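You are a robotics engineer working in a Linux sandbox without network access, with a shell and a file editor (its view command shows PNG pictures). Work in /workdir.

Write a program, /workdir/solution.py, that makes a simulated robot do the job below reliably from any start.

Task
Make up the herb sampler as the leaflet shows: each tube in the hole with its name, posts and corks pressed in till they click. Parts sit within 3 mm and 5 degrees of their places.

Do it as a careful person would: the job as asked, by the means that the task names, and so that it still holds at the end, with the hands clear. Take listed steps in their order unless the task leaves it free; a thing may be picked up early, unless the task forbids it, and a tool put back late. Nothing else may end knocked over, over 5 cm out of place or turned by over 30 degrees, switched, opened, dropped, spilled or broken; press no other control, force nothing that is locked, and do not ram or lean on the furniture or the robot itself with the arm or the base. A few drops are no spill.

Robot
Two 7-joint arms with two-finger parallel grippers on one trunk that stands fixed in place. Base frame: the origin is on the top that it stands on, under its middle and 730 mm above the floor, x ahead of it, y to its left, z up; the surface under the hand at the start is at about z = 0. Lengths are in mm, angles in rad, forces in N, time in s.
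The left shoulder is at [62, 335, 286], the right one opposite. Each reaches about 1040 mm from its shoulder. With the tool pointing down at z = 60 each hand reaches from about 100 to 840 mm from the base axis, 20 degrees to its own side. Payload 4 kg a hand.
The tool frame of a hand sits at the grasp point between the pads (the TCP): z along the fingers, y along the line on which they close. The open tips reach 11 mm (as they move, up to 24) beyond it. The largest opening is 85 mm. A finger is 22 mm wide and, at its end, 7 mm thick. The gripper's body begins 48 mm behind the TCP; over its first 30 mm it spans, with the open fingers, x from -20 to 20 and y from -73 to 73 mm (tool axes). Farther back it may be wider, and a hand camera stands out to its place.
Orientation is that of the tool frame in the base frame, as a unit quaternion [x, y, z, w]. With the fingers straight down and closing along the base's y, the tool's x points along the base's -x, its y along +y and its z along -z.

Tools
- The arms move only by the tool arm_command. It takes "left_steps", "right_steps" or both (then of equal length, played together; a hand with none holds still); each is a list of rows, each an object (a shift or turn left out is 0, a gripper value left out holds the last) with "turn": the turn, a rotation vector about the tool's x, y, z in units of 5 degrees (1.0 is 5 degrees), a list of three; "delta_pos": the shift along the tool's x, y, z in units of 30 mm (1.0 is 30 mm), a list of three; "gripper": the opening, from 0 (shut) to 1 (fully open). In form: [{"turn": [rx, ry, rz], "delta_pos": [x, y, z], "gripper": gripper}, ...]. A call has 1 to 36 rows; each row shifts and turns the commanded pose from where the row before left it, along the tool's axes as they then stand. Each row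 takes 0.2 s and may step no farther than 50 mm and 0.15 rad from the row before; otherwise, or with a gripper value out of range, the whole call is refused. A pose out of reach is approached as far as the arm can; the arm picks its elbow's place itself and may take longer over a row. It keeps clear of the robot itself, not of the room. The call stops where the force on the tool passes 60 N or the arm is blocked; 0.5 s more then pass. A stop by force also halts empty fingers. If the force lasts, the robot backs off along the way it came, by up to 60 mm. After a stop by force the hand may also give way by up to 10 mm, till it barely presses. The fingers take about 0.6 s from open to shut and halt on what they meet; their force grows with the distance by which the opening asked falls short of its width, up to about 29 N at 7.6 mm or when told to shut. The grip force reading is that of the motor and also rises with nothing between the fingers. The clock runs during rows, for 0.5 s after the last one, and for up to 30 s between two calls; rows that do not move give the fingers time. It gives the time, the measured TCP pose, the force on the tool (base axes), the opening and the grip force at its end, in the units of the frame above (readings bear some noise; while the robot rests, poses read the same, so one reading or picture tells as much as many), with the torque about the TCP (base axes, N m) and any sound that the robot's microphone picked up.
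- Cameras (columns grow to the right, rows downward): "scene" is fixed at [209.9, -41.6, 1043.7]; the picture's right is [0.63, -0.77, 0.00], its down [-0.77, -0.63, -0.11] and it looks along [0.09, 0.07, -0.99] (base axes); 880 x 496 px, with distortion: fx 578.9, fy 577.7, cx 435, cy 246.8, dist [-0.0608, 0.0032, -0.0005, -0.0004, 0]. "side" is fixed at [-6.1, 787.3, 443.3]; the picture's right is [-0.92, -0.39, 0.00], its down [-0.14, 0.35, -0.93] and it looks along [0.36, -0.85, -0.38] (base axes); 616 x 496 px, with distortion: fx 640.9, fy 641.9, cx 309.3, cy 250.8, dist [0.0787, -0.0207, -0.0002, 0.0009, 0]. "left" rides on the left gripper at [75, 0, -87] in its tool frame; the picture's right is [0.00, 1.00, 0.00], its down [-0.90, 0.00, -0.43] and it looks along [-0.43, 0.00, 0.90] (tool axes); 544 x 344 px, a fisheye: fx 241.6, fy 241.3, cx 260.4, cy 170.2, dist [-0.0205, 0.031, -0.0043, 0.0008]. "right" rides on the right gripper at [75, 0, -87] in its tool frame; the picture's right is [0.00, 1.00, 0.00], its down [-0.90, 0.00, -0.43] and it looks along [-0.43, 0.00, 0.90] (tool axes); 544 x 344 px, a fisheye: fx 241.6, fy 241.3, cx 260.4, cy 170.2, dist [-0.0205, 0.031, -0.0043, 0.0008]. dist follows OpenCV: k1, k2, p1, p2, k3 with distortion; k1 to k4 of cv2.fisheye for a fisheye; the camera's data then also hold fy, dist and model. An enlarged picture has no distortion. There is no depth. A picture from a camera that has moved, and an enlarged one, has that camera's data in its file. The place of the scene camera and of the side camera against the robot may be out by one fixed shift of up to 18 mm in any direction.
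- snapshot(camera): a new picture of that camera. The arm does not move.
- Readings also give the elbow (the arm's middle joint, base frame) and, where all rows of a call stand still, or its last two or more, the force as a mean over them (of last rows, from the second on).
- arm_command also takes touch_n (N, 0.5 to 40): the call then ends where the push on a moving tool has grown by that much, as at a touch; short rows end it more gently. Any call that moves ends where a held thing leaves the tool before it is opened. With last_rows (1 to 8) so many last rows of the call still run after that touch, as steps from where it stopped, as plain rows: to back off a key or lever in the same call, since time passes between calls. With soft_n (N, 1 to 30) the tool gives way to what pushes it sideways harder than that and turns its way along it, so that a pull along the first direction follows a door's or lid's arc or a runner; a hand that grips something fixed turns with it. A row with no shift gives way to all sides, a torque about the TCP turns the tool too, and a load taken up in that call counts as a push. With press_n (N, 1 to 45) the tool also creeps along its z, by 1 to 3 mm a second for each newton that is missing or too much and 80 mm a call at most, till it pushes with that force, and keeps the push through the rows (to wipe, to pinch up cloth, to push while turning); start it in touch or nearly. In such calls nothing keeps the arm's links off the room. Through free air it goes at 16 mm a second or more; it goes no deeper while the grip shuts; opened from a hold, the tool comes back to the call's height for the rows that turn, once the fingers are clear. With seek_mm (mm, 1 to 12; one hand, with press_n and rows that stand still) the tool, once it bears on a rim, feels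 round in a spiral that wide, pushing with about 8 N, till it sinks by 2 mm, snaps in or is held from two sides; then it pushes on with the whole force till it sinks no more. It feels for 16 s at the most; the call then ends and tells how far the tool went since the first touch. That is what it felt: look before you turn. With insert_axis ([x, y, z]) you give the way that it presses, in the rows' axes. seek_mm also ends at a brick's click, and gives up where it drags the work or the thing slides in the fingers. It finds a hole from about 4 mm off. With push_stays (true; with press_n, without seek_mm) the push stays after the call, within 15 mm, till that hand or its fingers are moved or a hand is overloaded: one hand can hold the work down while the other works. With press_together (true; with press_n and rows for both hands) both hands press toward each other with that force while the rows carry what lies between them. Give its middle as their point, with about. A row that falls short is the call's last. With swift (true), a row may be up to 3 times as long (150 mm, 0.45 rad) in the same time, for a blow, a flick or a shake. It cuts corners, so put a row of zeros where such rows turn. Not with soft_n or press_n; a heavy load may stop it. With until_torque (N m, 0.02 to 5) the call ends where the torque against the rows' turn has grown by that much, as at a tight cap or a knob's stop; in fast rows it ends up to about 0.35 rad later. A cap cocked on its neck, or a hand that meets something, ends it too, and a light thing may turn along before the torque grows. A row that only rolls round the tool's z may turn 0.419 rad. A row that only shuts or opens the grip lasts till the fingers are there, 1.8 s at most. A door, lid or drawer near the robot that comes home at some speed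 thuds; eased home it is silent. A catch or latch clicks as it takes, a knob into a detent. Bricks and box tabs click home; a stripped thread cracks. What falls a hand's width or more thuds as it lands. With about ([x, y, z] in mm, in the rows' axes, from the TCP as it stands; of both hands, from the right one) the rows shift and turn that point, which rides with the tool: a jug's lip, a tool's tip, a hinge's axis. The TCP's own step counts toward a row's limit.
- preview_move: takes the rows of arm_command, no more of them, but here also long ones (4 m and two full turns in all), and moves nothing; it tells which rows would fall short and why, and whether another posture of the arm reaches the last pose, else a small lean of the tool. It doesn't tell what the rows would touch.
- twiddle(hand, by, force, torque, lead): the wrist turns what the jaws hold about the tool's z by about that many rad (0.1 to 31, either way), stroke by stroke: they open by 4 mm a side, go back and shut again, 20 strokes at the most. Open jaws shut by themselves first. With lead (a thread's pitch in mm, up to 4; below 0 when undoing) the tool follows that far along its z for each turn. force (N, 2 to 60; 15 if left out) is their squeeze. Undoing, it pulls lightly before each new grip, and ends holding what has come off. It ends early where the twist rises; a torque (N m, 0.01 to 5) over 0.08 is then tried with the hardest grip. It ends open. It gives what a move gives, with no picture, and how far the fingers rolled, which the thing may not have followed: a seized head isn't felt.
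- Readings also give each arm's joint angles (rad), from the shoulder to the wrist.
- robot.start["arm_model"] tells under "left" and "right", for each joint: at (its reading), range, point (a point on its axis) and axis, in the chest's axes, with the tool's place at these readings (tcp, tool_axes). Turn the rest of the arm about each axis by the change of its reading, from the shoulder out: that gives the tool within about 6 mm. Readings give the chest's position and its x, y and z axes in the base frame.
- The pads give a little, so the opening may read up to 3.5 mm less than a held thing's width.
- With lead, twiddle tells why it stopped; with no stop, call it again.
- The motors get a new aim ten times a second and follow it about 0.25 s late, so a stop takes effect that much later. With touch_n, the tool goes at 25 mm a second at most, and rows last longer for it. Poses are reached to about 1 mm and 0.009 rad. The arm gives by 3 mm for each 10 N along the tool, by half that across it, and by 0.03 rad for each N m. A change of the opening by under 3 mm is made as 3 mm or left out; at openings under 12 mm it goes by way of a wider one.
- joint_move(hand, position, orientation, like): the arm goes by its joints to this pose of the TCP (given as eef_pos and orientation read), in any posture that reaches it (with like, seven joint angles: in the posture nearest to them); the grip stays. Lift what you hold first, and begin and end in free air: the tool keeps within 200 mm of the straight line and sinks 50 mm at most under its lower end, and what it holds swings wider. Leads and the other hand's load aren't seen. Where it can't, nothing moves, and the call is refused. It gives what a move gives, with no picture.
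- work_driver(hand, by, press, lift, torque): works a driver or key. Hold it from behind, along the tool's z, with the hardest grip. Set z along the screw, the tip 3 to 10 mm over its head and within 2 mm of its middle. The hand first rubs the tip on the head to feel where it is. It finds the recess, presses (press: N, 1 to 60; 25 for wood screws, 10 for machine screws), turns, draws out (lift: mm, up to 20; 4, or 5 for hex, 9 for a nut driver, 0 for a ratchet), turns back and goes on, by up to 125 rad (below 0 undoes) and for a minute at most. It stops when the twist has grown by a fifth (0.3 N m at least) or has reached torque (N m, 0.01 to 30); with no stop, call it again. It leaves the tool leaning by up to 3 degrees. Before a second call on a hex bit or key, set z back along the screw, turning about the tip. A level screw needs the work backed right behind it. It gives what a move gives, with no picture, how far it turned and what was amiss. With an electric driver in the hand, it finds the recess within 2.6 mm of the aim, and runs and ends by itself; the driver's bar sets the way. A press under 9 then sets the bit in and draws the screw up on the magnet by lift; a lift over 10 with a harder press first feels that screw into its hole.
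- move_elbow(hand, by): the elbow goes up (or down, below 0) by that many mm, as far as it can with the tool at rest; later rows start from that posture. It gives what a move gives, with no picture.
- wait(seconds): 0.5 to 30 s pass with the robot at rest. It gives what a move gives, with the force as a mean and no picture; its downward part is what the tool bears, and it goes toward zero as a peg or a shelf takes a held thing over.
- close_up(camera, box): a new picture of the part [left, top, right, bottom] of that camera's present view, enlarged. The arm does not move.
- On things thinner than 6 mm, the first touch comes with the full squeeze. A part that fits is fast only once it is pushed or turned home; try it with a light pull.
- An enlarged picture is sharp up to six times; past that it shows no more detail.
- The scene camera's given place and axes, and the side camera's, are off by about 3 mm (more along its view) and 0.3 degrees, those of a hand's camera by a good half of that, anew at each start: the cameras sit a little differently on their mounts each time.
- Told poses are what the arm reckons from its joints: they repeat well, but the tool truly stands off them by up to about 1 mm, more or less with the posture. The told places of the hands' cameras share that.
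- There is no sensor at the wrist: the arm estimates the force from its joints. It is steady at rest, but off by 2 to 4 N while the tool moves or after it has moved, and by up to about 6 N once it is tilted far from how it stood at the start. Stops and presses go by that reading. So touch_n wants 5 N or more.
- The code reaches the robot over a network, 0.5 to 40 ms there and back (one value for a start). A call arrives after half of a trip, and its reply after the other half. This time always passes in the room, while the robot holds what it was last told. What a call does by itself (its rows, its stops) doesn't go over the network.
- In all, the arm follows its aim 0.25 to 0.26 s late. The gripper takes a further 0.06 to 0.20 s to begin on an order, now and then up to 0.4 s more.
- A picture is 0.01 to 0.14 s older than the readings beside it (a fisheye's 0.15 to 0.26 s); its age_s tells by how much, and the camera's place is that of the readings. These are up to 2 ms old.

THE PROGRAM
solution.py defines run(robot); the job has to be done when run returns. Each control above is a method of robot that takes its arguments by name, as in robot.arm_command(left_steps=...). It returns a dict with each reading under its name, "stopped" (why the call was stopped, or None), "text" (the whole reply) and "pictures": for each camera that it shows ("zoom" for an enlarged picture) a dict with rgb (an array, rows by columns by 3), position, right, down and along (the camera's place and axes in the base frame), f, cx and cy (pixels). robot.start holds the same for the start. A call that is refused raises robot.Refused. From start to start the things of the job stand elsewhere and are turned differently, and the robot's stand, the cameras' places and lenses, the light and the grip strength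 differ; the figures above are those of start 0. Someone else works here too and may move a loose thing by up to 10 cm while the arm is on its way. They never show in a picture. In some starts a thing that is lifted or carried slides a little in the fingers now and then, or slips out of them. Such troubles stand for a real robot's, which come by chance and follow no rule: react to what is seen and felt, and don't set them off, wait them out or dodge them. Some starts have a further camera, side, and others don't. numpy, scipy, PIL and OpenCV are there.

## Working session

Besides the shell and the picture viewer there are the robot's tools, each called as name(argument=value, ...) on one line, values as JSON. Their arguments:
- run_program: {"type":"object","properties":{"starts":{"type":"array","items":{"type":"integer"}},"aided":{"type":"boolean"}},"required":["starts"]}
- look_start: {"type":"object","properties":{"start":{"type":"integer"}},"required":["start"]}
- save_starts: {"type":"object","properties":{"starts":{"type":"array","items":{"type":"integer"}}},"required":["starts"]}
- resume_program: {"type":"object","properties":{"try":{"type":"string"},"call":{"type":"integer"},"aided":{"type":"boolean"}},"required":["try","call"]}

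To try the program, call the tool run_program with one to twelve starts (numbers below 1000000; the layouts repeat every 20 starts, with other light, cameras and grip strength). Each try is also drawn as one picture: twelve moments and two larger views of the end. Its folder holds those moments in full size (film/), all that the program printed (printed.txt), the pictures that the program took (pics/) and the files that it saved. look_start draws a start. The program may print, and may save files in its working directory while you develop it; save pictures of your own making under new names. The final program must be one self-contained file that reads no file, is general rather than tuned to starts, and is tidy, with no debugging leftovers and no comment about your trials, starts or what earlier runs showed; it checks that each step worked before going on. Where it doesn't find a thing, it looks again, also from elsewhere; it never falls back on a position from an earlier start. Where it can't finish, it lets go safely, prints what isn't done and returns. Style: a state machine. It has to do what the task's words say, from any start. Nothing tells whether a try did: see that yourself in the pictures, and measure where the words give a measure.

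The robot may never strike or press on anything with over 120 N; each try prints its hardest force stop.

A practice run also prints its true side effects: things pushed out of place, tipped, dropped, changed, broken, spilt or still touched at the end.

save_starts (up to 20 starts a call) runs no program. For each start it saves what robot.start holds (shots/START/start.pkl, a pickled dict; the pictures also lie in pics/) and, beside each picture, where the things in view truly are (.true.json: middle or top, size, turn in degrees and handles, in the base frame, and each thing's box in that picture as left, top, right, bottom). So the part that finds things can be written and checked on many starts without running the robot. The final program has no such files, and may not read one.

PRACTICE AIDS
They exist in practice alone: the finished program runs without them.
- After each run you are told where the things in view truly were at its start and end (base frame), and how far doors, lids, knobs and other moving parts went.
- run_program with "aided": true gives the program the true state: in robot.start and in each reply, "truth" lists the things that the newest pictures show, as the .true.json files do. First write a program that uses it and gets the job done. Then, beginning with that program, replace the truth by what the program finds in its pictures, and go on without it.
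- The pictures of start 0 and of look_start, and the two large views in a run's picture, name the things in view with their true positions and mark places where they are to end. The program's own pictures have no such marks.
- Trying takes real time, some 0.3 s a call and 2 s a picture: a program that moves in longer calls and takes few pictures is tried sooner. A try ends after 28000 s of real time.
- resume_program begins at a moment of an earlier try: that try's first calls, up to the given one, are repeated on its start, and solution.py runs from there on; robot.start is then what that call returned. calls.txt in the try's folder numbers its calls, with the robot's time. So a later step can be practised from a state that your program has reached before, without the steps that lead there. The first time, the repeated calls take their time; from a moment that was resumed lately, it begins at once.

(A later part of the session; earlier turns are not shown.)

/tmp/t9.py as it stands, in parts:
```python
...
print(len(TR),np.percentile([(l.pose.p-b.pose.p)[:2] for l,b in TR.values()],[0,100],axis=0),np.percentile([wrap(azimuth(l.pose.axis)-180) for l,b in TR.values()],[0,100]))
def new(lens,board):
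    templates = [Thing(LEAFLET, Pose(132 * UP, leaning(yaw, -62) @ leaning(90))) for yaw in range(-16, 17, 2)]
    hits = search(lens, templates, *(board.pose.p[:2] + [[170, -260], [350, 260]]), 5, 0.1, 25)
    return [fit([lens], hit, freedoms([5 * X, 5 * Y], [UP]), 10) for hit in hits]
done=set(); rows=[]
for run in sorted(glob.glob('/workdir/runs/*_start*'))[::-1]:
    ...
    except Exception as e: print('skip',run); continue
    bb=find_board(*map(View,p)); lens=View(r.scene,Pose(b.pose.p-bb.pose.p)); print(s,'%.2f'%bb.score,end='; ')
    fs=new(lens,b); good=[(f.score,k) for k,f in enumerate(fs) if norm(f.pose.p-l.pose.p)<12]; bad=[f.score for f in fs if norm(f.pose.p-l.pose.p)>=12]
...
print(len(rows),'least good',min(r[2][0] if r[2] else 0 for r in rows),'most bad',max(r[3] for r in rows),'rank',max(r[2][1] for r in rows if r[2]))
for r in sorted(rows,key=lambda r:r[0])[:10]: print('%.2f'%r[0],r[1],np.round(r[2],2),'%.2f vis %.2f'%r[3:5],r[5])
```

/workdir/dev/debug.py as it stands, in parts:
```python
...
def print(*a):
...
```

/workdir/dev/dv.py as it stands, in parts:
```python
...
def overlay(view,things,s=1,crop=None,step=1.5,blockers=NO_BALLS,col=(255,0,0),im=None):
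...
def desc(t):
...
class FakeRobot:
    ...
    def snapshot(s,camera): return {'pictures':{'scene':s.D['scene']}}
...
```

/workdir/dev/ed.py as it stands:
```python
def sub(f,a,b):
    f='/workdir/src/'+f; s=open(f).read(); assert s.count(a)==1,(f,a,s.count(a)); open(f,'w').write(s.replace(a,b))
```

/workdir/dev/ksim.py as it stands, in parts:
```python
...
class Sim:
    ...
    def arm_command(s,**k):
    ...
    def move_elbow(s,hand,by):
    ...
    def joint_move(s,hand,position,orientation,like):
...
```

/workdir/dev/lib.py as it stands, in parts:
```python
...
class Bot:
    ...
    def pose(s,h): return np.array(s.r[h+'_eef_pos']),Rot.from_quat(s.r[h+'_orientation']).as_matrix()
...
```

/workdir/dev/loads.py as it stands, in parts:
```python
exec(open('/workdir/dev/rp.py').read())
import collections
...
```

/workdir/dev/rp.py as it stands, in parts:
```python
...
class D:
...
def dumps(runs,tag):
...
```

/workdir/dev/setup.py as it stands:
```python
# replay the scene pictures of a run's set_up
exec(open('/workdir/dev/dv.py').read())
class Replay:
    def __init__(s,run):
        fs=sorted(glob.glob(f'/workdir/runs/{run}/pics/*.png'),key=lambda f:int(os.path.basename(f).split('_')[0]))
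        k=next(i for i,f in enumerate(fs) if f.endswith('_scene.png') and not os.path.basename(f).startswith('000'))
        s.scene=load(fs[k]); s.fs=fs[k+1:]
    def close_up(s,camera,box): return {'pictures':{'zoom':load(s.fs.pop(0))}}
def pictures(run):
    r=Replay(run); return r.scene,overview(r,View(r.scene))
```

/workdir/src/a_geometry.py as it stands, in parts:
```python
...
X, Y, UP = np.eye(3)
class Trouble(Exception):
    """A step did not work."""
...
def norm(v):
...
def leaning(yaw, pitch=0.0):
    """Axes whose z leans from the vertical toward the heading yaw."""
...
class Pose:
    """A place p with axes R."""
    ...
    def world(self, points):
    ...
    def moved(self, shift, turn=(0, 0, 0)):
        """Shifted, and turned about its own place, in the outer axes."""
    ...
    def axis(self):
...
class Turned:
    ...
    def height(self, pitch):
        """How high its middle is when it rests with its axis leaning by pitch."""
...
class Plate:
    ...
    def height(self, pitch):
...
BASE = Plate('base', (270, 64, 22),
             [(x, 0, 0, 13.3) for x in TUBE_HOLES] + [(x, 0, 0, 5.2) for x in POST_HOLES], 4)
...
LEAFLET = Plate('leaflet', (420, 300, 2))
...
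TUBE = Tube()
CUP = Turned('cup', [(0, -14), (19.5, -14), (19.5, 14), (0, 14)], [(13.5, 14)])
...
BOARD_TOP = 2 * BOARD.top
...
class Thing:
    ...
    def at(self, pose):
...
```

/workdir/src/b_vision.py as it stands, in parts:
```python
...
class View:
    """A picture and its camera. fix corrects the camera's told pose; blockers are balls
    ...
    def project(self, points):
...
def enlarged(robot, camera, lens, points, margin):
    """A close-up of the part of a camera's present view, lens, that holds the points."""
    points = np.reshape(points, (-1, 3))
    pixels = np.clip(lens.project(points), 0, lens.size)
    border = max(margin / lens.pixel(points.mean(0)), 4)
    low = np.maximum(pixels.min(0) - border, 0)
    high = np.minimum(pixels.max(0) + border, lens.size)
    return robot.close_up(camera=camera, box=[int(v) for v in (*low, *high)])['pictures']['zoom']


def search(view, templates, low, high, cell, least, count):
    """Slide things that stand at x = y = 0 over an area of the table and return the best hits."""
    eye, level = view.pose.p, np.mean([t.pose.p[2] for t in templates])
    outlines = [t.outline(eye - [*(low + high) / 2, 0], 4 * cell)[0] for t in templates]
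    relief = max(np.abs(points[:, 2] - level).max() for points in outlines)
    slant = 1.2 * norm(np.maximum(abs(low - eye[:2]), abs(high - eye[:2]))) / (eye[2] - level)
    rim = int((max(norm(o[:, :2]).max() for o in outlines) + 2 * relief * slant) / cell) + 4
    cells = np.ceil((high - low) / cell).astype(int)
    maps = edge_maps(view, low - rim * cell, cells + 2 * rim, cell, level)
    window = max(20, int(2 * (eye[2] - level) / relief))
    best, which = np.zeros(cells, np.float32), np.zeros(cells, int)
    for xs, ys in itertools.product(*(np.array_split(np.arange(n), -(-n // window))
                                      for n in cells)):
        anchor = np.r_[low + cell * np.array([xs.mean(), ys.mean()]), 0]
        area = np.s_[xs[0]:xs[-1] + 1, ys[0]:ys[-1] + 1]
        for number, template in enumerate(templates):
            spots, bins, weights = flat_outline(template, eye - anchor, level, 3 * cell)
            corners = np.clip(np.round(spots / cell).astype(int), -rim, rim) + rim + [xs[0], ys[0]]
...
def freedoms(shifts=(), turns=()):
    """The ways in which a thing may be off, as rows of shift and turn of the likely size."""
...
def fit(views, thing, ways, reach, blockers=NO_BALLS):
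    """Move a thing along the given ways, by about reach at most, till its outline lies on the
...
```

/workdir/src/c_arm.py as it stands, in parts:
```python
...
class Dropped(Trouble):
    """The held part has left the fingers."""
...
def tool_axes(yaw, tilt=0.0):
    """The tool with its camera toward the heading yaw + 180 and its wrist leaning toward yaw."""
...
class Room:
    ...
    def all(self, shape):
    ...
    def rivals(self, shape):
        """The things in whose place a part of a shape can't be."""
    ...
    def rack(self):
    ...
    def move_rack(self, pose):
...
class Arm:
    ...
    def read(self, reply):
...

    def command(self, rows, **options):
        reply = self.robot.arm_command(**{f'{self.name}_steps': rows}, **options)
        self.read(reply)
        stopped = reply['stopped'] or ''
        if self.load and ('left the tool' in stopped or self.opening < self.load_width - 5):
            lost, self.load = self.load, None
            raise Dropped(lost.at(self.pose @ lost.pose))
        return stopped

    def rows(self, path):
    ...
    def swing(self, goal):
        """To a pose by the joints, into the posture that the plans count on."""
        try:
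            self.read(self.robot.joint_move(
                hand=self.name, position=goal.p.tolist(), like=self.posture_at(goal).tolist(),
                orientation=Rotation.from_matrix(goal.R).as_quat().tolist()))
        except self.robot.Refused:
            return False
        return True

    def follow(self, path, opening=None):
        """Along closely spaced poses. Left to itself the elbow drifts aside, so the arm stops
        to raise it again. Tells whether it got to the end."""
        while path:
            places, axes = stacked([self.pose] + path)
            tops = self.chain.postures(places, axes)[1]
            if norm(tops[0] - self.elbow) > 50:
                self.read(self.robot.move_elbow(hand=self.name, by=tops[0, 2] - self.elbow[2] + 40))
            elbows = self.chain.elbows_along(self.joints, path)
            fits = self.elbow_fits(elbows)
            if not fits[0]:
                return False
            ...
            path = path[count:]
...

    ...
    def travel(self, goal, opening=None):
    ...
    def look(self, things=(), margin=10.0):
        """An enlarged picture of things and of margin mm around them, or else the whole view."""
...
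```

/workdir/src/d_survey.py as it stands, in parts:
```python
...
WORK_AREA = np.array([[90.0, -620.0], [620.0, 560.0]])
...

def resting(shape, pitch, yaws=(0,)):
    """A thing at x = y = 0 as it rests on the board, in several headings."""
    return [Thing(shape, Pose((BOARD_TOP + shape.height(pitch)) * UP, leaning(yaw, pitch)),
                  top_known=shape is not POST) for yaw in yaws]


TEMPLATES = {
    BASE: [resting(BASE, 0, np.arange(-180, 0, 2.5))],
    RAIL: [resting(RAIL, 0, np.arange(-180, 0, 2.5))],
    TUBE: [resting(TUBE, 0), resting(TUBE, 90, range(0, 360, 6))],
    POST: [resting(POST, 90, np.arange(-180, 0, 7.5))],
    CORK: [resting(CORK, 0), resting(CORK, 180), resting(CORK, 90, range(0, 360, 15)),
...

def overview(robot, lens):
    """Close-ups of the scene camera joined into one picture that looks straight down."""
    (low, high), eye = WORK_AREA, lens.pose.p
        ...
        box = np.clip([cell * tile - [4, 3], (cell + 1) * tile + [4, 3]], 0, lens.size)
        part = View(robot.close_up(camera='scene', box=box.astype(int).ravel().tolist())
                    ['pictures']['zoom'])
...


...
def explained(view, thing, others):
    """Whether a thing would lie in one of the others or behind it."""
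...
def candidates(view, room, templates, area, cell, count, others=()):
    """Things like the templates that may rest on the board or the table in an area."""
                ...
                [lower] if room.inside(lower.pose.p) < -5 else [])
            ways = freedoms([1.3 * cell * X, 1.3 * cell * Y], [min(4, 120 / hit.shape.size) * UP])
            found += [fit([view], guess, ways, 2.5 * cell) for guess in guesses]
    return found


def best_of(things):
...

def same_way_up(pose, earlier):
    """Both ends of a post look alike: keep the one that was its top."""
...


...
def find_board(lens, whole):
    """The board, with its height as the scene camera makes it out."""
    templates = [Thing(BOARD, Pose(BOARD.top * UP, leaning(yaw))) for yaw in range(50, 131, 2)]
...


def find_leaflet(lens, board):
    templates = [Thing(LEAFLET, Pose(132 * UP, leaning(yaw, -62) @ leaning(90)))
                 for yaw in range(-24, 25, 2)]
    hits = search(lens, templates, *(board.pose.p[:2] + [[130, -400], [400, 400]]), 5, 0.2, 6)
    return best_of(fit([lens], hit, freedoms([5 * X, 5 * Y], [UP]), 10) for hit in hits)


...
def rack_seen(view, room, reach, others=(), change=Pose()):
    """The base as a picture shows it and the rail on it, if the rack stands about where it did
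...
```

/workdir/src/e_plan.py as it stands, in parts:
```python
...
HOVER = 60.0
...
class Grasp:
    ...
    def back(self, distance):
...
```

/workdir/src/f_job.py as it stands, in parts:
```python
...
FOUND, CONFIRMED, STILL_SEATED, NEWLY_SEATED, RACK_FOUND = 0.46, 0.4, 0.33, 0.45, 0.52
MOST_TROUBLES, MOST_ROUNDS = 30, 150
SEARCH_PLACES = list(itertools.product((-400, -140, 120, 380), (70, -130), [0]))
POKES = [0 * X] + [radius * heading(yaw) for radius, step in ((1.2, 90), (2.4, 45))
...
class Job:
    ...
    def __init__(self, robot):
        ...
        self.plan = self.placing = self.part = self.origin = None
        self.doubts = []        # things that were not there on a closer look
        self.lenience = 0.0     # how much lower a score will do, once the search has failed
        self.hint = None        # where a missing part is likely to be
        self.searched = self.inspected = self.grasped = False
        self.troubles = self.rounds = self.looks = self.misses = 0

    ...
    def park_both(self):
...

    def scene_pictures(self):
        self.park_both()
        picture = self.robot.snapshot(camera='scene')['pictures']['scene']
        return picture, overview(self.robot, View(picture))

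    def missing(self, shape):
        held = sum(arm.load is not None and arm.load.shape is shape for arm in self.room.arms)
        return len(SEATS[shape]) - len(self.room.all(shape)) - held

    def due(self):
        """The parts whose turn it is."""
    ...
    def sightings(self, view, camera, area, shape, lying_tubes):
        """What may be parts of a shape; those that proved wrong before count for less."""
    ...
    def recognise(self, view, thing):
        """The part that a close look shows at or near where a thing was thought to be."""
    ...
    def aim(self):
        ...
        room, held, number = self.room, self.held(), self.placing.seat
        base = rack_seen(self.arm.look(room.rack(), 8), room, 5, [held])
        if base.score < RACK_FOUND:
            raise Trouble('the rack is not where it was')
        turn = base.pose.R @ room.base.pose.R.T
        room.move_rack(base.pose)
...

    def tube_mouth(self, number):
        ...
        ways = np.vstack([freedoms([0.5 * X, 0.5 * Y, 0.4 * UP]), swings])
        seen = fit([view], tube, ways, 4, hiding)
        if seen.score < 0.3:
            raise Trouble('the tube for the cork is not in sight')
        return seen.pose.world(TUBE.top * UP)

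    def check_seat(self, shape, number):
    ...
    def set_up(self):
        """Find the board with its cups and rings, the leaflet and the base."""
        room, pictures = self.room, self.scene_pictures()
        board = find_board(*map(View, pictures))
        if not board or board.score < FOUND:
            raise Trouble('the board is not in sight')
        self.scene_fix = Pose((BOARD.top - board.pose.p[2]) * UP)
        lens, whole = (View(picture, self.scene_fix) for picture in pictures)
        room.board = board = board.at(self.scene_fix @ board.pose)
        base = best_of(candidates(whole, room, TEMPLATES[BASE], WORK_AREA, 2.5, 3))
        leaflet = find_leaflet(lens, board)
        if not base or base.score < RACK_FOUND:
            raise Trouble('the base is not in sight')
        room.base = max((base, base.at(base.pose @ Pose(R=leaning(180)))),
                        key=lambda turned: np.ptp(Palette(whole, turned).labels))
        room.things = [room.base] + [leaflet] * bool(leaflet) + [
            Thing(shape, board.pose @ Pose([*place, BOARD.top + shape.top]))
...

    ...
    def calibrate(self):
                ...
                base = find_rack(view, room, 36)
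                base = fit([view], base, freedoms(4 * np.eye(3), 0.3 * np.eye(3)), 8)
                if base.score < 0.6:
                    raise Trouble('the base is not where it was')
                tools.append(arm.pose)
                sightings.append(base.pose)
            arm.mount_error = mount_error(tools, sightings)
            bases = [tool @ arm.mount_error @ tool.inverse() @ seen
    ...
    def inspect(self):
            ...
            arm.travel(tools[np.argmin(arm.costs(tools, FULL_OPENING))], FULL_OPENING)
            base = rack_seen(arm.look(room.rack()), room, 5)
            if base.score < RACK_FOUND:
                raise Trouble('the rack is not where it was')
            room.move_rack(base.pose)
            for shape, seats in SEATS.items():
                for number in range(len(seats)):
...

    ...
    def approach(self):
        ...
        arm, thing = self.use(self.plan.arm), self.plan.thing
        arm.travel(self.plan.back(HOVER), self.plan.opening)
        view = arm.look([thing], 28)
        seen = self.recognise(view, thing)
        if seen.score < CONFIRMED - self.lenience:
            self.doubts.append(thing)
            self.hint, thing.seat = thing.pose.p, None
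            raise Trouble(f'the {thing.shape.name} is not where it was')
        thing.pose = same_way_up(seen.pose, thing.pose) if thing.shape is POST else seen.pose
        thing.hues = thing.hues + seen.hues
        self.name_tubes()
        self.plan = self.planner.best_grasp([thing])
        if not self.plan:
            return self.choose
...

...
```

View /workdir/pics/a.png

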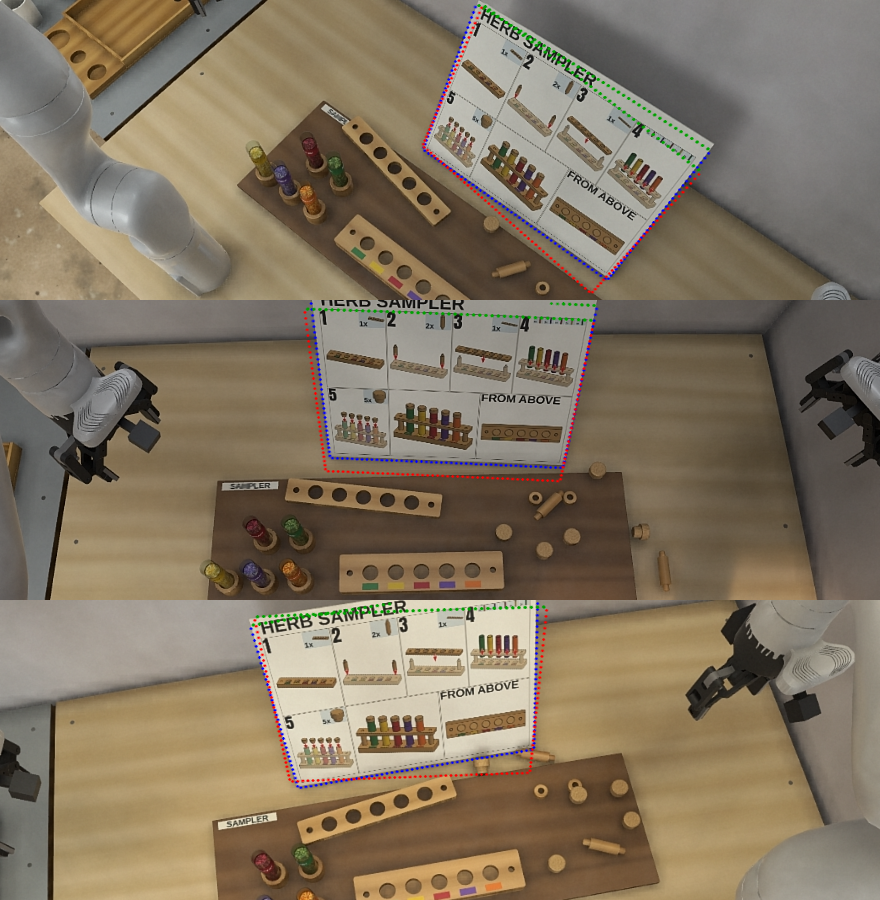

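```bash
cd /workdir; python3 - <<'E'
exec(open('dev/ed.py').read())
sub('b_vision.py','window = max(20, int(2 * (eye[2] - level) / relief))','window = int(max(24 / cell, 2 * (eye[2] - level) / relief))')
sub('d_survey.py','''def find_leaflet(lens, board):
    templates = [Thing(LEAFLET, Pose(132 * UP, leaning(yaw, -62) @ leaning(90)))
                 for yaw in range(-24, 25, 2)]
    hits = search(lens, templates, *(board.pose.p[:2] + [[130, -400], [400, 400]]), 5, 0.2, 6)
    return best_of(fit([lens], hit, freedoms([5 * X, 5 * Y], [UP]), 10) for hit in hits)
''','''def find_leaflet(view, board):
    """The leaflet, which stands leaning back behind the board."""
    templates = [Thing(LEAFLET, Pose(132 * UP, leaning(yaw, -62) @ leaning(90)))
                 for yaw in range(-16, 17, 2)]
    hits = search(view, templates, *(board.pose.p[:2] + [[170, -260], [350, 260]]), 5, 0.1, 12)
    return best_of(fit([view], hit.at(hit.pose.moved(back * X)), freedoms([6 * X, 6 * Y], [2 * UP]),
                       14) for hit in hits for back in (-14, 0, 14, 28))
''')
s=open('/tmp/t9.py').read()
a=s.index('def new'); b=s.index('done=set()')
s=s[:a]+'''def new(lens,board):
    global best_of
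    b=best_of; best_of=list; r=find_leaflet(lens,board); best_of=b; return r
'''+s[b:]
s=s.replace("for r in sorted(rows,key=lambda r:r[0])[:10]","print(np.percentile([r[5] for r in rows],[0,50,100],axis=0))\nfor r in sorted(rows,key=lambda r:r[0])[:6]").replace("print(s,'%.2f'%bb.score,end='; ')","").replace('<12','<14').replace('>=12','>=14')
open('/tmp/t9.py','w').write(s)
E
time python3 /tmp/t9.py
```

```text
20 [[220.06 -96.81]
 [273.    71.28]] [-6.  6.]
skip 017_start35
skip 017_start30
skip 014_start16
47 least good 0.6767024708424363 most bad 0.6311358300293443 rank 24
[[ 3.5 -1.1 -1. ]
 [ 4.5  0.6 -1. ]
 [12.2  2.2 -1. ]]
0.21 307 [0.72 2.  ] 0.52 vis 0.80 [ 8.8 -0.7 -1. ]
0.21 23 [0.74 0.  ] 0.53 vis 0.90 [ 4.7  1.4 -1. ]
0.22 119 [0.74 2.  ] 0.52 vis 0.81 [ 9.3  1.  -1. ]
0.22 112 [0.72 0.  ] 0.50 vis 1.00 [ 4.3  1.2 -1. ]
0.24 59 [0.74 7.  ] 0.50 vis 0.71 [ 4.  -0.4 -1. ]
0.25 114 [0.73 2.  ] 0.48 vis 1.00 [ 5.1  0.9 -1. ]
real	1m46.334s
user	2m28.603s
sys	0m5.986s
```

```bash
cd /workdir; python3 - <<'E'
exec(open('dev/ed.py').read())
sub('d_survey.py','''def overview(robot, lens):
    """Close-ups of the scene camera joined into one picture that looks straight down."""''','''def overview(robot, camera, lens):
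    """Close-ups of a camera's whole view, joined into one picture that looks straight down."""''')
sub('d_survey.py',"""robot.close_up(camera='scene', box""","""robot.close_up(camera=camera, box""")
sub('d_survey.py','''    """The board, with its height as the scene camera makes it out."""''','''    """The board, with its height as the camera makes it out."""''')
sub('f_job.py','''    def scene_pictures(self):
        self.park_both()
        picture = self.robot.snapshot(camera='scene')['pictures']['scene']
        return picture, overview(self.robot, View(picture))
''','''    def scene_pictures(self):
        """The whole table, plain and enlarged, by the scene camera or by a hand held high."""
        self.park_both()
        if self.by_hand:
            self.arm.travel(LOOKOUT)
            camera, picture = self.arm.name, self.arm.look().picture
        else:
            camera, picture = 'scene', self.robot.snapshot(camera='scene')['pictures']['scene']
        return picture, overview(self.robot, camera, View(picture))
''')
sub('f_job.py','''        self.searched = self.inspected = self.grasped = False
''','''        self.searched = self.inspected = self.grasped = self.by_hand = False
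''')
sub('f_job.py','''        """Find the board with its cups and rings, the leaflet and the base."""
        room, pictures = self.room, self.scene_pictures()
        board = find_board(*map(View, pictures))
        if not board or board.score < FOUND:
            raise Trouble('the board is not in sight')
''','''        """Find the board with its cups and rings, the leaflet and the base; after a failure,
        with another camera."""
        self.by_hand = self.troubles % 2 == 1
        room, pictures = self.room, self.scene_pictures()
        board = sure_of(find_board(*map(View, pictures)), FOUND, 'board')
''')
sub('f_job.py','''        base = best_of(candidates(whole, room, TEMPLATES[BASE], WORK_AREA, 2.5, 3))
        leaflet = find_leaflet(lens, board)
        if not base or base.score < RACK_FOUND:
            raise Trouble('the base is not in sight')
''','''        leaflet = sure_of(find_leaflet(lens, board), RACK_FOUND, 'leaflet')
        base = best_of(candidates(whole, room, TEMPLATES[BASE], WORK_AREA, 2.5, 3))
        base = sure_of(base, RACK_FOUND, 'base')
''')
sub('f_job.py','''[room.base] + [leaflet] * bool(leaflet) + [''','''[room.base, leaflet] + [''')
sub('f_job.py','''                base = fit([view], base, freedoms(4 * np.eye(3), 0.3 * np.eye(3)), 8)
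                if base.score < 0.6:
                    raise Trouble('the base is not where it was')
                tools.append(arm.pose)
                sightings.append(base.pose)
''','''                base = fit([view], base, freedoms(4 * np.eye(3), 0.3 * np.eye(3)), 8)
                sightings.append(sure_of(base, 0.6, 'base').pose)
                tools.append(arm.pose)
''')
sub('f_job.py','''        base = rack_seen(self.arm.look(room.rack(), 8), room, 5, [held])
        if base.score < RACK_FOUND:
            raise Trouble('the rack is not where it was')
''','''        view = self.arm.look(room.rack(), 8)
        base = sure_of(rack_seen(view, room, 5, [held]), RACK_FOUND, 'rack')
''')
sub('f_job.py','''        seen = fit([view], tube, ways, 4, hiding)
        if seen.score < 0.3:
            raise Trouble('the tube for the cork is not in sight')
        return seen.pose.world(TUBE.top * UP)
''','''        return sure_of(fit([view], tube, ways, 4, hiding), 0.3, 'tube').pose.world(TUBE.top * UP)
''')
sub('f_job.py','''            base = rack_seen(arm.look(room.rack()), room, 5)
            if base.score < RACK_FOUND:
                raise Trouble('the rack is not where it was')
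            room.move_rack(base.pose)
''','''            base = rack_seen(arm.look(room.rack()), room, 5)
            room.move_rack(sure_of(base, RACK_FOUND, 'rack').pose)
''')
sub('f_job.py','''SEARCH_PLACES =''','''LOOKOUT = Pose([300, 0, 470], tool_axes(0))
SEARCH_PLACES =''')
sub('d_survey.py','''def same_way_up(''','''def sure_of(thing, least, name):
    if not thing or thing.score < least:
        raise Trouble(f'the {name} is not in sight')
    return thing


def same_way_up(''')
E
sed -i 's/overview(r,View(r.scene))/overview(r,"scene",View(r.scene))/' dev/setup.py; grep -n "overview\|scene_pictures\|set_up" dev/ksim.py; grep -B1 -A3 "^approach\|STOP" runs/036_start301/log.txt | cut -c1-200 | head -20; grep -B8 "^approach" runs/036_start301/log.txt | cut -c1-200
```

```text
73:    def set_up(s):
      refused joint_move it found no way there; nothing moved
approach: the left arm did not get to [ 370. -270.   85.]
154 t178 c25 RECOVER
155 t179 c25 SURVEY
    rail [390.4  -9.5  16. ] tilt 0.0 az -90 sc 0.96 
    feel 24N from [-0.06  0.18 21.51] to [ 1.24  0.68 14.01] TOUCH
145 t170 c23 CHOOSE
    plan 17.6 left [ 336.5 -285.5   37.9] (25,38) open 32 post [ 314.9 -295.9   19. ] tilt 90.0 az -155 sc 0.79 herb None
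145 t170 c24 APPROACH
      refused joint_move it found no way there; nothing moved
      refused joint_move it found no way there; nothing moved
       joint_move
      refused joint_move it found no way there; nothing moved
approach: the left arm did not get to [ 370. -270.   85.]
```

```bash
cd /workdir; python3 - <<'E'
exec(open('dev/ed.py').read())
sub('c_arm.py','''    def command(self, rows, **options):
        reply = self.robot.arm_command(**{f'{self.name}_steps': rows}, **options)
        self.read(reply)
        stopped = reply['stopped'] or ''
        if self.load and ('left the tool' in stopped or self.opening < self.load_width - 5):
            lost, self.load = self.load, None
            raise Dropped(lost.at(self.pose @ lost.pose))
        return stopped
''','''    def check(self, reply):
        """Take in the reply to a move; tells why the move was stopped, if it was."""
        self.read(reply)
        stopped = reply['stopped'] or ''
        if self.load and ('left the tool' in stopped or self.opening < self.load_width - 5):
            lost, self.load = self.load, None
            raise Dropped(lost.at(self.pose @ lost.pose))
        if 'passed its limit' in stopped:
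            raise Trouble(f'the {self.name} arm ran into something')
        return stopped

    def command(self, rows, **options):
        return self.check(self.robot.arm_command(**{f'{self.name}_steps': rows}, **options))
''')
sub('c_arm.py','''            self.read(self.robot.joint_move(''','''            self.check(self.robot.joint_move(''')
sub('c_arm.py','''                self.read(self.robot.move_elbow(hand=self.name, by=tops[0, 2] - self.elbow[2] + 40))
''','''                by = tops[0, 2] - self.elbow[2] + 40
                self.check(self.robot.move_elbow(hand=self.name, by=by))
''')
sub('f_job.py','''        arm.travel(self.plan.back(HOVER), self.plan.opening)
        view = arm.look([thing], 28)
        seen = self.recognise(view, thing)
        if seen.score < CONFIRMED - self.lenience:
            self.doubts.append(thing)
            self.hint, thing.seat = thing.pose.p, None
            raise Trouble(f'the {thing.shape.name} is not where it was')
''','''        self.doubts.append(thing)
        arm.travel(self.plan.back(HOVER), self.plan.opening)
        seen = self.recognise(arm.look([thing], 28), thing)
        if seen.score < CONFIRMED - self.lenience:
            self.hint, thing.seat = thing.pose.p, None
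            raise Trouble(f'the {thing.shape.name} is not where it was')
        self.doubts.pop()
''')
sub('f_job.py',"# things that were not there on a closer look","# things that a closer look did not bear out")
E
grep -h "STOP" runs/03*/log.txt runs/02[5-9]*/log.txt | sed 's/[0-9.]\+/N/g' | sort | uniq -c | sort -rn | head; sed -n 1,75p dev/ksim.py | cut -c1-220
```

```text
      7       STOP stopped in row N (left hand): the force on the tool passed its limit at N N (the readings are from after the stop); the commanded pose is now the measured one
      3       STOP stopped in row N (right hand): the held thing left the tool; the commanded pose is now the measured one
      3       STOP stopped in row N (right hand): the force on the tool passed its limit at N N (the readings are from after the stop); the commanded pose is now the measured one
      2       STOP stopped in row N (right hand): the arm was blocked (upper arm on something outside); the commanded pose is now the measured one
      1       STOP stopped in row N (left hand): the held thing left the tool; the commanded pose is now the measured one
# kinematic dry run of the planner: python3 dev/ksim.py first last [v]
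import os; os.environ['OMP_NUM_THREADS']=os.environ['OPENBLAS_NUM_THREADS']='1'
exec(open('/workdir/dev/dv.py').read())
cv2.setNumThreads(1)
class Sim:
    class Refused(Exception): pass
    def __init__(s,S):
        s.start=S; s.ch={h:Chain(S['arm_model'][h],S['chest position']) for h in('left','right')}
        s.q={h:np.array(S[h+'_joint angles'],float) for h in s.ch}; s.w={h:85. for h in s.ch}; s.worst=(99,); s.job=None; s.n=0; s.jm=0; s.t=0
        s.start={**S,**s.reply()}
    def reply(s):
        r={'stopped':None,'text':''}
        for h,c in s.ch.items():
            P,A,T=c.forward(s.q[h]); r.update({h+'_eef_pos':T.p,h+'_orientation':Rotation.from_matrix(T.R).as_quat(),h+'_joint angles':s.q[h],h+'_elbow':P[3],h+'_gripper_width':s.w[h]})
        return r
    def solve(s,h,q,pose,n=4):
        c=s.ch[h]; lo,hi=c.limits.T+[[.05],[-.05]]
        for _ in range(n):
            P,A,T=c.forward(q); J=np.c_[np.cross(A,T.p-P),A*300].T; g=np.r_[pose.p-T.p,300*rotation_vector(pose.R@T.R.T)]
            if norm(g)<.3: break
            d=J.T@np.linalg.solve(J@J.T+25*np.eye(6),g); out=(q+d<lo)|(q+d>hi)
            if out.any():
                d0=(np.clip(q+d,lo,hi)-q)*out; J2=J*~out; d=d0+J2.T@np.linalg.solve(J2@J2.T+25*np.eye(6),g-J@d0)
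            q=np.clip(q+d*min(1,.4/max(abs(d).max(),1e-9)),lo,hi)
        return q,max(c.forward(q)[2].apart(pose)*np.array([1,2]))
    def note(s,h,q):
        room=s.job.room
        if room.board:
            arm=[a for a in room.arms if a.name==h][0]; P,A,T=s.ch[h].forward(q)
            b=s.ch[h].link_balls(P[3][None],*stacked([T])); b[...,3]=60
            g=min(room.fixed_clearance(b,arm)[0],room.clearance(b)[0])
            if g<s.worst[0]: s.worst=(round(g),h,T.p.round(),np.round(tool_angles(T.R)),P[3].round())
    def play(s,k,note):
        h='left' if 'left_steps' in k else 'right'; q=s.q[h]; pose=s.ch[h].forward(q)[2]; bad=False
        for r in k[h+'_steps']:
            if 'gripper' in r and note: s.w[h]=85*r['gripper']
            pose=pose@Pose(30*np.array(r.get('delta_pos',[0,0,0])),rotation(np.radians(5)*np.array(r.get('turn',[0,0,0.]))))
            q,e=s.solve(h,q,pose); bad|=e>3
            if note: s.note(h,q); s.t+=.2
        return h,q,bad
    def arm_command(s,**k):
        h,q,bad=s.play(k,True); s.q[h]=q; s.n+=1; s.t+=.5; return s.reply()
    def preview_move(s,**k): return {'text':'would fall short' if s.play(k,False)[2] else ''}
    def wait(s,seconds): return s.reply()
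    def move_elbow(s,hand,by):
        c,q=s.ch[hand],s.q[hand]; lo,hi=c.limits.T+[[.08],[-.08]]; pose=c.forward(q)[2]; z0=c.forward(q)[0][3][2]
        for _ in range(40):
            P,A,T=c.forward(q); n=np.linalg.svd(np.c_[np.cross(A,T.p-P),A*300].T)[2][-1]*.05
            z,q2=max(((c.forward(q+k*n)[0][3][2],q+k*n) for k in(1,-1)),key=lambda x:x[0])
            if z<P[3][2]+.3 or (q2<lo).any() and (q2-q)[q2<lo].min()<0 or (q2>hi).any() and (q2-q)[q2>hi].max()>0 or z>z0+by: break
            q=s.solve(hand,q2,pose)[0]; s.note(hand,q)
        s.q[hand]=q; s.t+=1; s.n+=1; return s.reply()
    def joint_move(s,hand,position,orientation,like):
        q,e=s.solve(hand,np.clip(like,*s.ch[hand].limits.T),Pose(position,Rotation.from_quat(orientation).as_matrix()),15)
        if e>1: raise s.Refused('no way')
        s.q[hand]=q; s.jm+=1; s.t+=8; s.n+=1; return s.reply()
def layout(seed):
    rng=np.random.default_rng(seed); T={}
    for t in truth(seed%20): T[(t['name'],tuple(np.round(t['centre'],-1)))]=t
    things=[from_truth(t) for t in T.values()]
    room=Room(); room.board=[t for t in things if t.shape is BOARD][0]; room.base=[t for t in things if t.shape is BASE][0]
    room.things=[room.base]+[t for t in things if t.shape not in(BOARD,BASE)]+[Thing(shape,room.board.pose@Pose([*p,BOARD.top+shape.top])) for shape,ps in((CUP,CUP_PLACES),(RING,RING_PLACES)) for p in ps]
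    for i,t in enumerate(room.all(TUBE)): t.herb=i
    for t in room.all(POST): t.top_known=False
    if seed>=20:
        for t in room.all(POST)+room.all(CORK):
            for _ in range(200):
                p=t.pose.p+np.r_[rng.uniform(-70,70,2),0]; pitch=90 if t.shape is POST else rng.choice([0,0,0,0,90,180])
                p[2]=t.shape.height(pitch)+10*(room.inside(p)>0); n=t.at(Pose(p,leaning(rng.uniform(0,360),pitch)))
                if room.clearance(n.balls()[None],[t])[0]>14 and abs(room.inside(p))>18 and p[0]>200: t.pose=n.pose; break
    return room,rng
class Dry(Job):
    def set_up(s):
        r=s.lay; s.park_both(); s.room.board,s.room.base,s.room.things=r.board,r.base,r.things
        for arm in s.room.arms:
```

```bash
cd /workdir; python3 - <<'E'
exec(open('dev/ed.py').read())
sub('c_arm.py',"""        if 'passed its limit' in stopped:""","""        if 'passed its limit' in stopped or 'blocked' in stopped:""")
E
for r in 54 59; do grep -n "INJECT" runs/035_start$r/log.txt; ls runs/035_start$r/d*stock.pkl | xargs -n1 basename | tr '\n' ' '; echo; done; ls runs/035_start54 | grep -v "^[dv][0-9]"; cat > /tmp/t11.py <<'E'
exec(open('/workdir/dev/rp.py').read())
ims=[]
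for run in('035_start54','035_start59'):
  last=None
  for d in dumps(run,'stock'):
    if d.d['args'][0]=='scene':
        print(d.f,len(d.room.all(TUBE)))
        if len(d.room.all(TUBE))<5:
            u=d.view.project(np.array([300.,270,40])); ims.append(cv2.putText(cv2.getRectSubPix(np.ascontiguousarray(d.view.rgb[:,:,::-1]),(560,560),tuple(u)),d.f[4:20],(4,20),0,.7,(0,255,0),2))
ims=[cv2.resize(i,(380,380)) for i in ims]
keep=[ims[0]]
for i in ims[1:]:
    if np.abs(i[30:].astype(int)-keep[-1][30:]).max(2).__gt__(40).mean()>.004: keep.append(i)
keep=(keep+[0*keep[0]]*8)[:8]
cv2.imwrite('/workdir/pics/a.png',np.vstack([np.hstack(keep[:4]),np.hstack(keep[4:])]))
E
python3 /tmp/t11.py | tr '\n' ';'
```

```text
46:INJECT drop post [ 432. -306.   64.]
150:INJECT drop tube [270. 123. 173.]
191:INJECT drop tube [317. 184. 173.]
516:INJECT drop cork [ 337. -302.  181.]
d001_stock.pkl d006_stock.pkl d021_stock.pkl d026_stock.pkl d033_stock.pkl d034_stock.pkl d035_stock.pkl d036_stock.pkl d037_stock.pkl d058_stock.pkl d065_stock.pkl d066_stock.pkl d067_stock.pkl d068_stock.pkl d069_stock.pkl d070_stock.pkl d071_stock.pkl d072_stock.pkl d073_stock.pkl d083_stock.pkl d089_stock.pkl d096_stock.pkl d097_stock.pkl d098_stock.pkl d099_stock.pkl d100_stock.pkl d101_stock.pkl d102_stock.pkl d103_stock.pkl d104_stock.pkl d106_stock.pkl d113_stock.pkl d114_stock.pkl d115_stock.pkl d116_stock.pkl d117_stock.pkl d119_stock.pkl d126_stock.pkl d127_stock.pkl d128_stock.pkl d129_stock.pkl d130_stock.pkl d131_stock.pkl d132_stock.pkl d133_stock.pkl d134_stock.pkl d136_stock.pkl d137_stock.pkl d138_stock.pkl d139_stock.pkl d140_stock.pkl 
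70:INJECT drop post [266. -30.  92.]
360:INJECT drop tube [268. 122. 172.]
451:INJECT drop tube [323. 220. 174.]
859:INJECT drop cork [ 358. -293.  182.]
d001_stock.pkl d002_stock.pkl d010_stock.pkl d011_stock.pkl d012_stock.pkl d013_stock.pkl d014_stock.pkl d015_stock.pkl d016_stock.pkl d017_stock.pkl d018_stock.pkl d019_stock.pkl d035_stock.pkl d036_stock.pkl d042_stock.pkl d044_stock.pkl d045_stock.pkl d046_stock.pkl d047_stock.pkl d048_stock.pkl d053_stock.pkl d061_stock.pkl d062_stock.pkl d063_stock.pkl d064_stock.pkl d065_stock.pkl d066_stock.pkl d067_stock.pkl d069_stock.pkl d077_stock.pkl d078_stock.pkl d079_stock.pkl d080_stock.pkl d081_stock.pkl d082_stock.pkl d083_stock.pkl d084_stock.pkl d085_stock.pkl d110_stock.pkl d120_stock.pkl d121_stock.pkl d122_stock.pkl d123_stock.pkl d124_stock.pkl d125_stock.pkl d126_stock.pkl d127_stock.pkl d128_stock.pkl d131_stock.pkl d138_stock.pkl d139_stock.pkl d140_stock.pkl d141_stock.pkl d142_stock.pkl d143_stock.pkl d144_stock.pkl d145_stock.pkl d146_stock.pkl d148_stock.pkl d149_stock.pkl d150_stock.pkl d151_stock.pkl d152_stock.pkl d153_stock.pkl 
arms.txt
calls.txt
film
film.png
log.txt
pics
printed.txt
solution.py
035_start54/d001_stock.pkl 5;035_start54/d006_stock.pkl 5;035_start54/d021_stock.pkl 5;035_start54/d026_stock.pkl 4;035_start54/d058_stock.pkl 4;035_start54/d083_stock.pkl 5;035_start54/d089_stock.pkl 4;035_start54/d106_stock.pkl 4;035_start54/d119_stock.pkl 4;035_start54/d136_stock.pkl 4;035_start54/d137_stock.pkl 4;035_start54/d138_stock.pkl 4;035_start54/d139_stock.pkl 3;035_start54/d140_stock.pkl 4;035_start59/d001_stock.pkl 5;035_start59/d010_stock.pkl 5;035_start59/d035_stock.pkl 5;035_start59/d042_stock.pkl 5;035_start59/d053_stock.pkl 4;035_start59/d069_stock.pkl 4;035_start59/d110_stock.pkl 4;035_start59/d131_stock.pkl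 4;035_start59/d148_stock.pkl 4;035_start59/d149_stock.pkl 4;035_start59/d150_stock.pkl 4;035_start59/d151_stock.pkl 4;035_start59/d152_stock.pkl 4;035_start59/d153_stock.pkl 4;
```

View /workdir/pics/a.png

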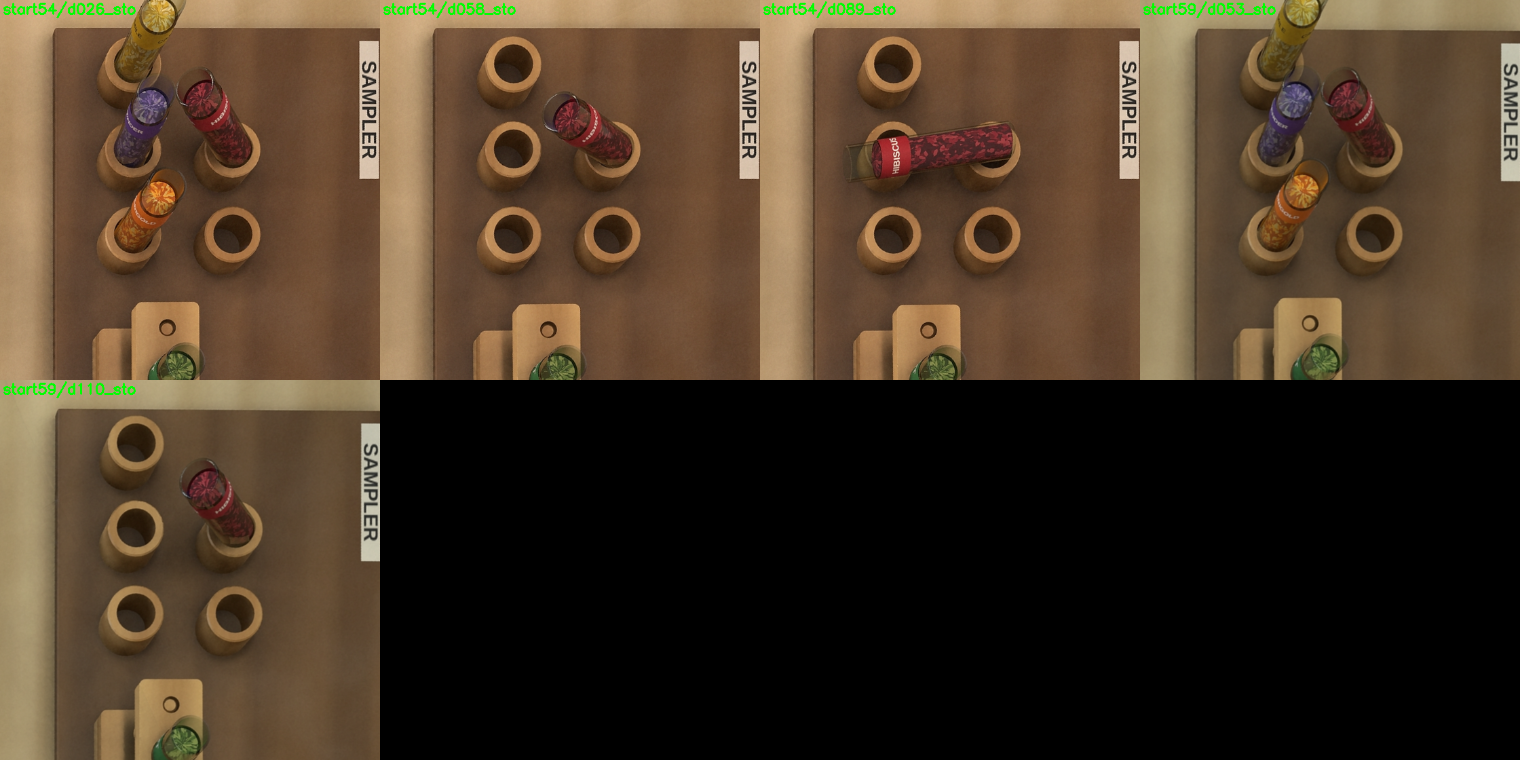

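```bash
cd /workdir; python3 - <<'E'
exec(open('dev/ed.py').read())
sub('d_survey.py','''def resting(shape, pitch, yaws=(0,)):
    """A thing at x = y = 0 as it rests on the board, in several headings."""
    return [Thing(shape, Pose((BOARD_TOP + shape.height(pitch)) * UP, leaning(yaw, pitch)),
''','''def resting(shape, pitch, yaws=(0,), ground=BOARD_TOP):
    """A thing at x = y = 0 as it rests on the board, in several headings."""
    return [Thing(shape, Pose((ground + shape.height(pitch)) * UP, leaning(yaw, pitch)),
''')
sub('d_survey.py','''    TUBE: [resting(TUBE, 0), resting(TUBE, 90, range(0, 360, 6))],
''','''    TUBE: [resting(TUBE, 0), resting(TUBE, 90, range(0, 360, 6))] +
          [resting(TUBE, pitch, range(0, 360, step), 22)
           for pitch, step in ((12, 30), (24, 15), (38, 10), (55, 8), (75, 6), (110, 6))],
''')
sub('d_survey.py','''            ways = freedoms([1.3 * cell * X, 1.3 * cell * Y], [min(4, 120 / hit.shape.size) * UP])
            found += [fit([view], guess, ways, 2.5 * cell) for guess in guesses]
    return found
''','''            found += [settled(view, guess, 1.3 * cell) for guess in guesses]
    return found


def settled(view, thing, slack):
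    """Fit a resting thing that may be off by about slack mm. A tube that has fallen may lean
    on something, at any slant and height."""
    turn = min(4, 120 / thing.shape.size)
    ways = freedoms([slack * X, slack * Y, 0.4 * UP], [turn * UP])
    if thing.shape is TUBE and thing.pose.axis[2] < 0.999:
        sight = thing.pose.p - view.pose.p
        ways = freedoms([slack * X, slack * Y, 0.015 * slack * sight], 2.5 * slack * thing.pose.R.T[:2])
        thing = fit([view], thing, 1.5 * ways, 5 * slack)
    return fit([view], thing, ways, 2.2 * slack)
''')
E
cat > /tmp/t12.py <<'E'
exec(open('/workdir/dev/rp.py').read())
ims=[]
for f in '54/d026 54/d033 54/d058 54/d065 54/d066 54/d089 54/d096 54/d098 59/d053 59/d061 59/d110 59/d120'.split():
    d=D(f'/workdir/runs/035_start{f}_stock.pkl'); room=d.room; v=d.view; cam,area,_=d.d['args']
    room.things=[t for t in room.things if t.shape is not TUBE or t.seat is not None or min(norm((t.pose.p-c.pose.p)[:2]) for c in room.all(CUP))<5]
    t0=time.process_time()
    c=candidates(v,room,TEMPLATES[TUBE],area,1.2,3,room.rivals(TUBE)); c=sorted([t for t in c if not explained(v,t,room.rivals(TUBE))],key=lambda t:-t.score)
    print(f,cam,'%.1fs'%(time.process_time()-t0),len(room.all(TUBE)))
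    if not c: continue
    far=[t for t in c if norm((t.pose.p-c[0].pose.p)[:2])>40]
    for t in c[:2]+far[:1]: print('    ',desc(t))
    ims.append(cv2.putText(cv2.resize(overlay(v,c[:1],2,crop=75,step=3),(330,330)),f,(4,20),0,.7,(0,255,0),2))
ims=(ims+[0*ims[0]]*12)[:12]
cv2.imwrite('/workdir/pics/a.png',np.vstack([np.hstack(ims[k:k+4]) for k in(0,4,8)]))
E
python3 /tmp/t12.py
```

```text
54/d026 scene 66.5s 3
     tube [321.83 228.86  68.97] tilt 25.0 az -134.1 sc 0.72
     tube [252.85 293.61  99.12] tilt 13.2 az -127.4 sc 0.57
     tube [252.85 293.61  99.12] tilt 13.2 az -127.4 sc 0.57
54/d033 left 30.7s 3
     tube [332.9  236.89  58.31] tilt 11.2 az -68.0 sc 0.78
     tube [286.45 316.48  62.99] tilt 25.6 az -63.7 sc 0.64
     tube [286.45 316.48  62.99] tilt 25.6 az -63.7 sc 0.64
54/d058 scene 65.9s 4
     tube [251.82 285.82  73.46] tilt 25.2 az -118.8 sc 0.72
     tube [321.65 228.55  69.7 ] tilt 25.0 az -134.2 sc 0.71
     tube [321.65 228.55  69.7 ] tilt 25.0 az -134.2 sc 0.71
54/d065 left 32.0s 4
     tube [360.26 260.99  98.74] tilt 30.9 az 47.5 sc 0.81
     tube [345.07 306.37  73.59] tilt 24.1 az 28.9 sc 0.75
     tube [345.07 306.37  73.59] tilt 24.1 az 28.9 sc 0.75
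54/d066 left 33.2s 4
     tube [360.61 326.58  97.81] tilt 30.1 az 45.1 sc 0.58
     tube [338.57 315.73  63.79] tilt 36.9 az 42.2 sc 0.56
     tube [443.23 326.52   5.89] tilt 104.6 az -91.3 sc 0.54
54/d089 scene 66.7s 4
     tube [305.5  212.41 116.17] tilt 25.4 az -134.5 sc 0.72
     tube [281.44 291.6   52.58] tilt 87.1 az -170.4 sc 0.62
     tube [281.44 291.6   52.58] tilt 87.1 az -170.4 sc 0.62
54/d096 right 33.7s 4
     tube [ 328.31 -296.47   86.09] tilt 18.2 az 36.6 sc 0.47
     tube [ 318.52 -295.86   89.77] tilt 34.7 az 16.4 sc 0.40
     tube [ 228.68 -279.78   23.47] tilt 79.9 az -86.5 sc 0.38
54/d098 right 32.2s 4
     tube [ 501.01 -225.16   65.95] tilt 13.9 az -97.8 sc 0.53
     tube [ 369.23 -307.13   70.78] tilt 6.7 az 168.7 sc 0.47
     tube [ 369.23 -307.13   70.78] tilt 6.7 az 168.7 sc 0.47
59/d053 scene 65.2s 4
     tube [323.75 350.61   7.81] tilt 31.7 az -121.8 sc 0.72
     tube [324.26 228.69  65.9 ] tilt 26.8 az -129.5 sc 0.70
     tube [324.26 228.69  65.9 ] tilt 26.8 az -129.5 sc 0.70
59/d061 left 32.3s 4
     tube [335.18 235.67 101.32] tilt 9.8 az 7.0 sc 0.79
     tube [332.44 295.39  58.22] tilt 13.0 az -69.2 sc 0.73
     tube [332.44 295.39  58.22] tilt 13.0 az -69.2 sc 0.73
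59/d110 scene 64.6s 4
     tube [320.9  225.72  73.92] tilt 26.5 az -128.1 sc 0.68
     tube [245.15 -60.33  67.25] tilt 106.0 az -85.7 sc 0.52
     tube [245.15 -60.33  67.25] tilt 106.0 az -85.7 sc 0.52
59/d120 right 30.1s 4
     tube [ 333.13 -277.29   71.61] tilt 33.4 az 45.2 sc 0.47
     tube [441.3  -62.08  80.36] tilt 111.4 az -81.0 sc 0.47
     tube [441.3  -62.08  80.36] tilt 111.4 az -81.0 sc 0.47
```

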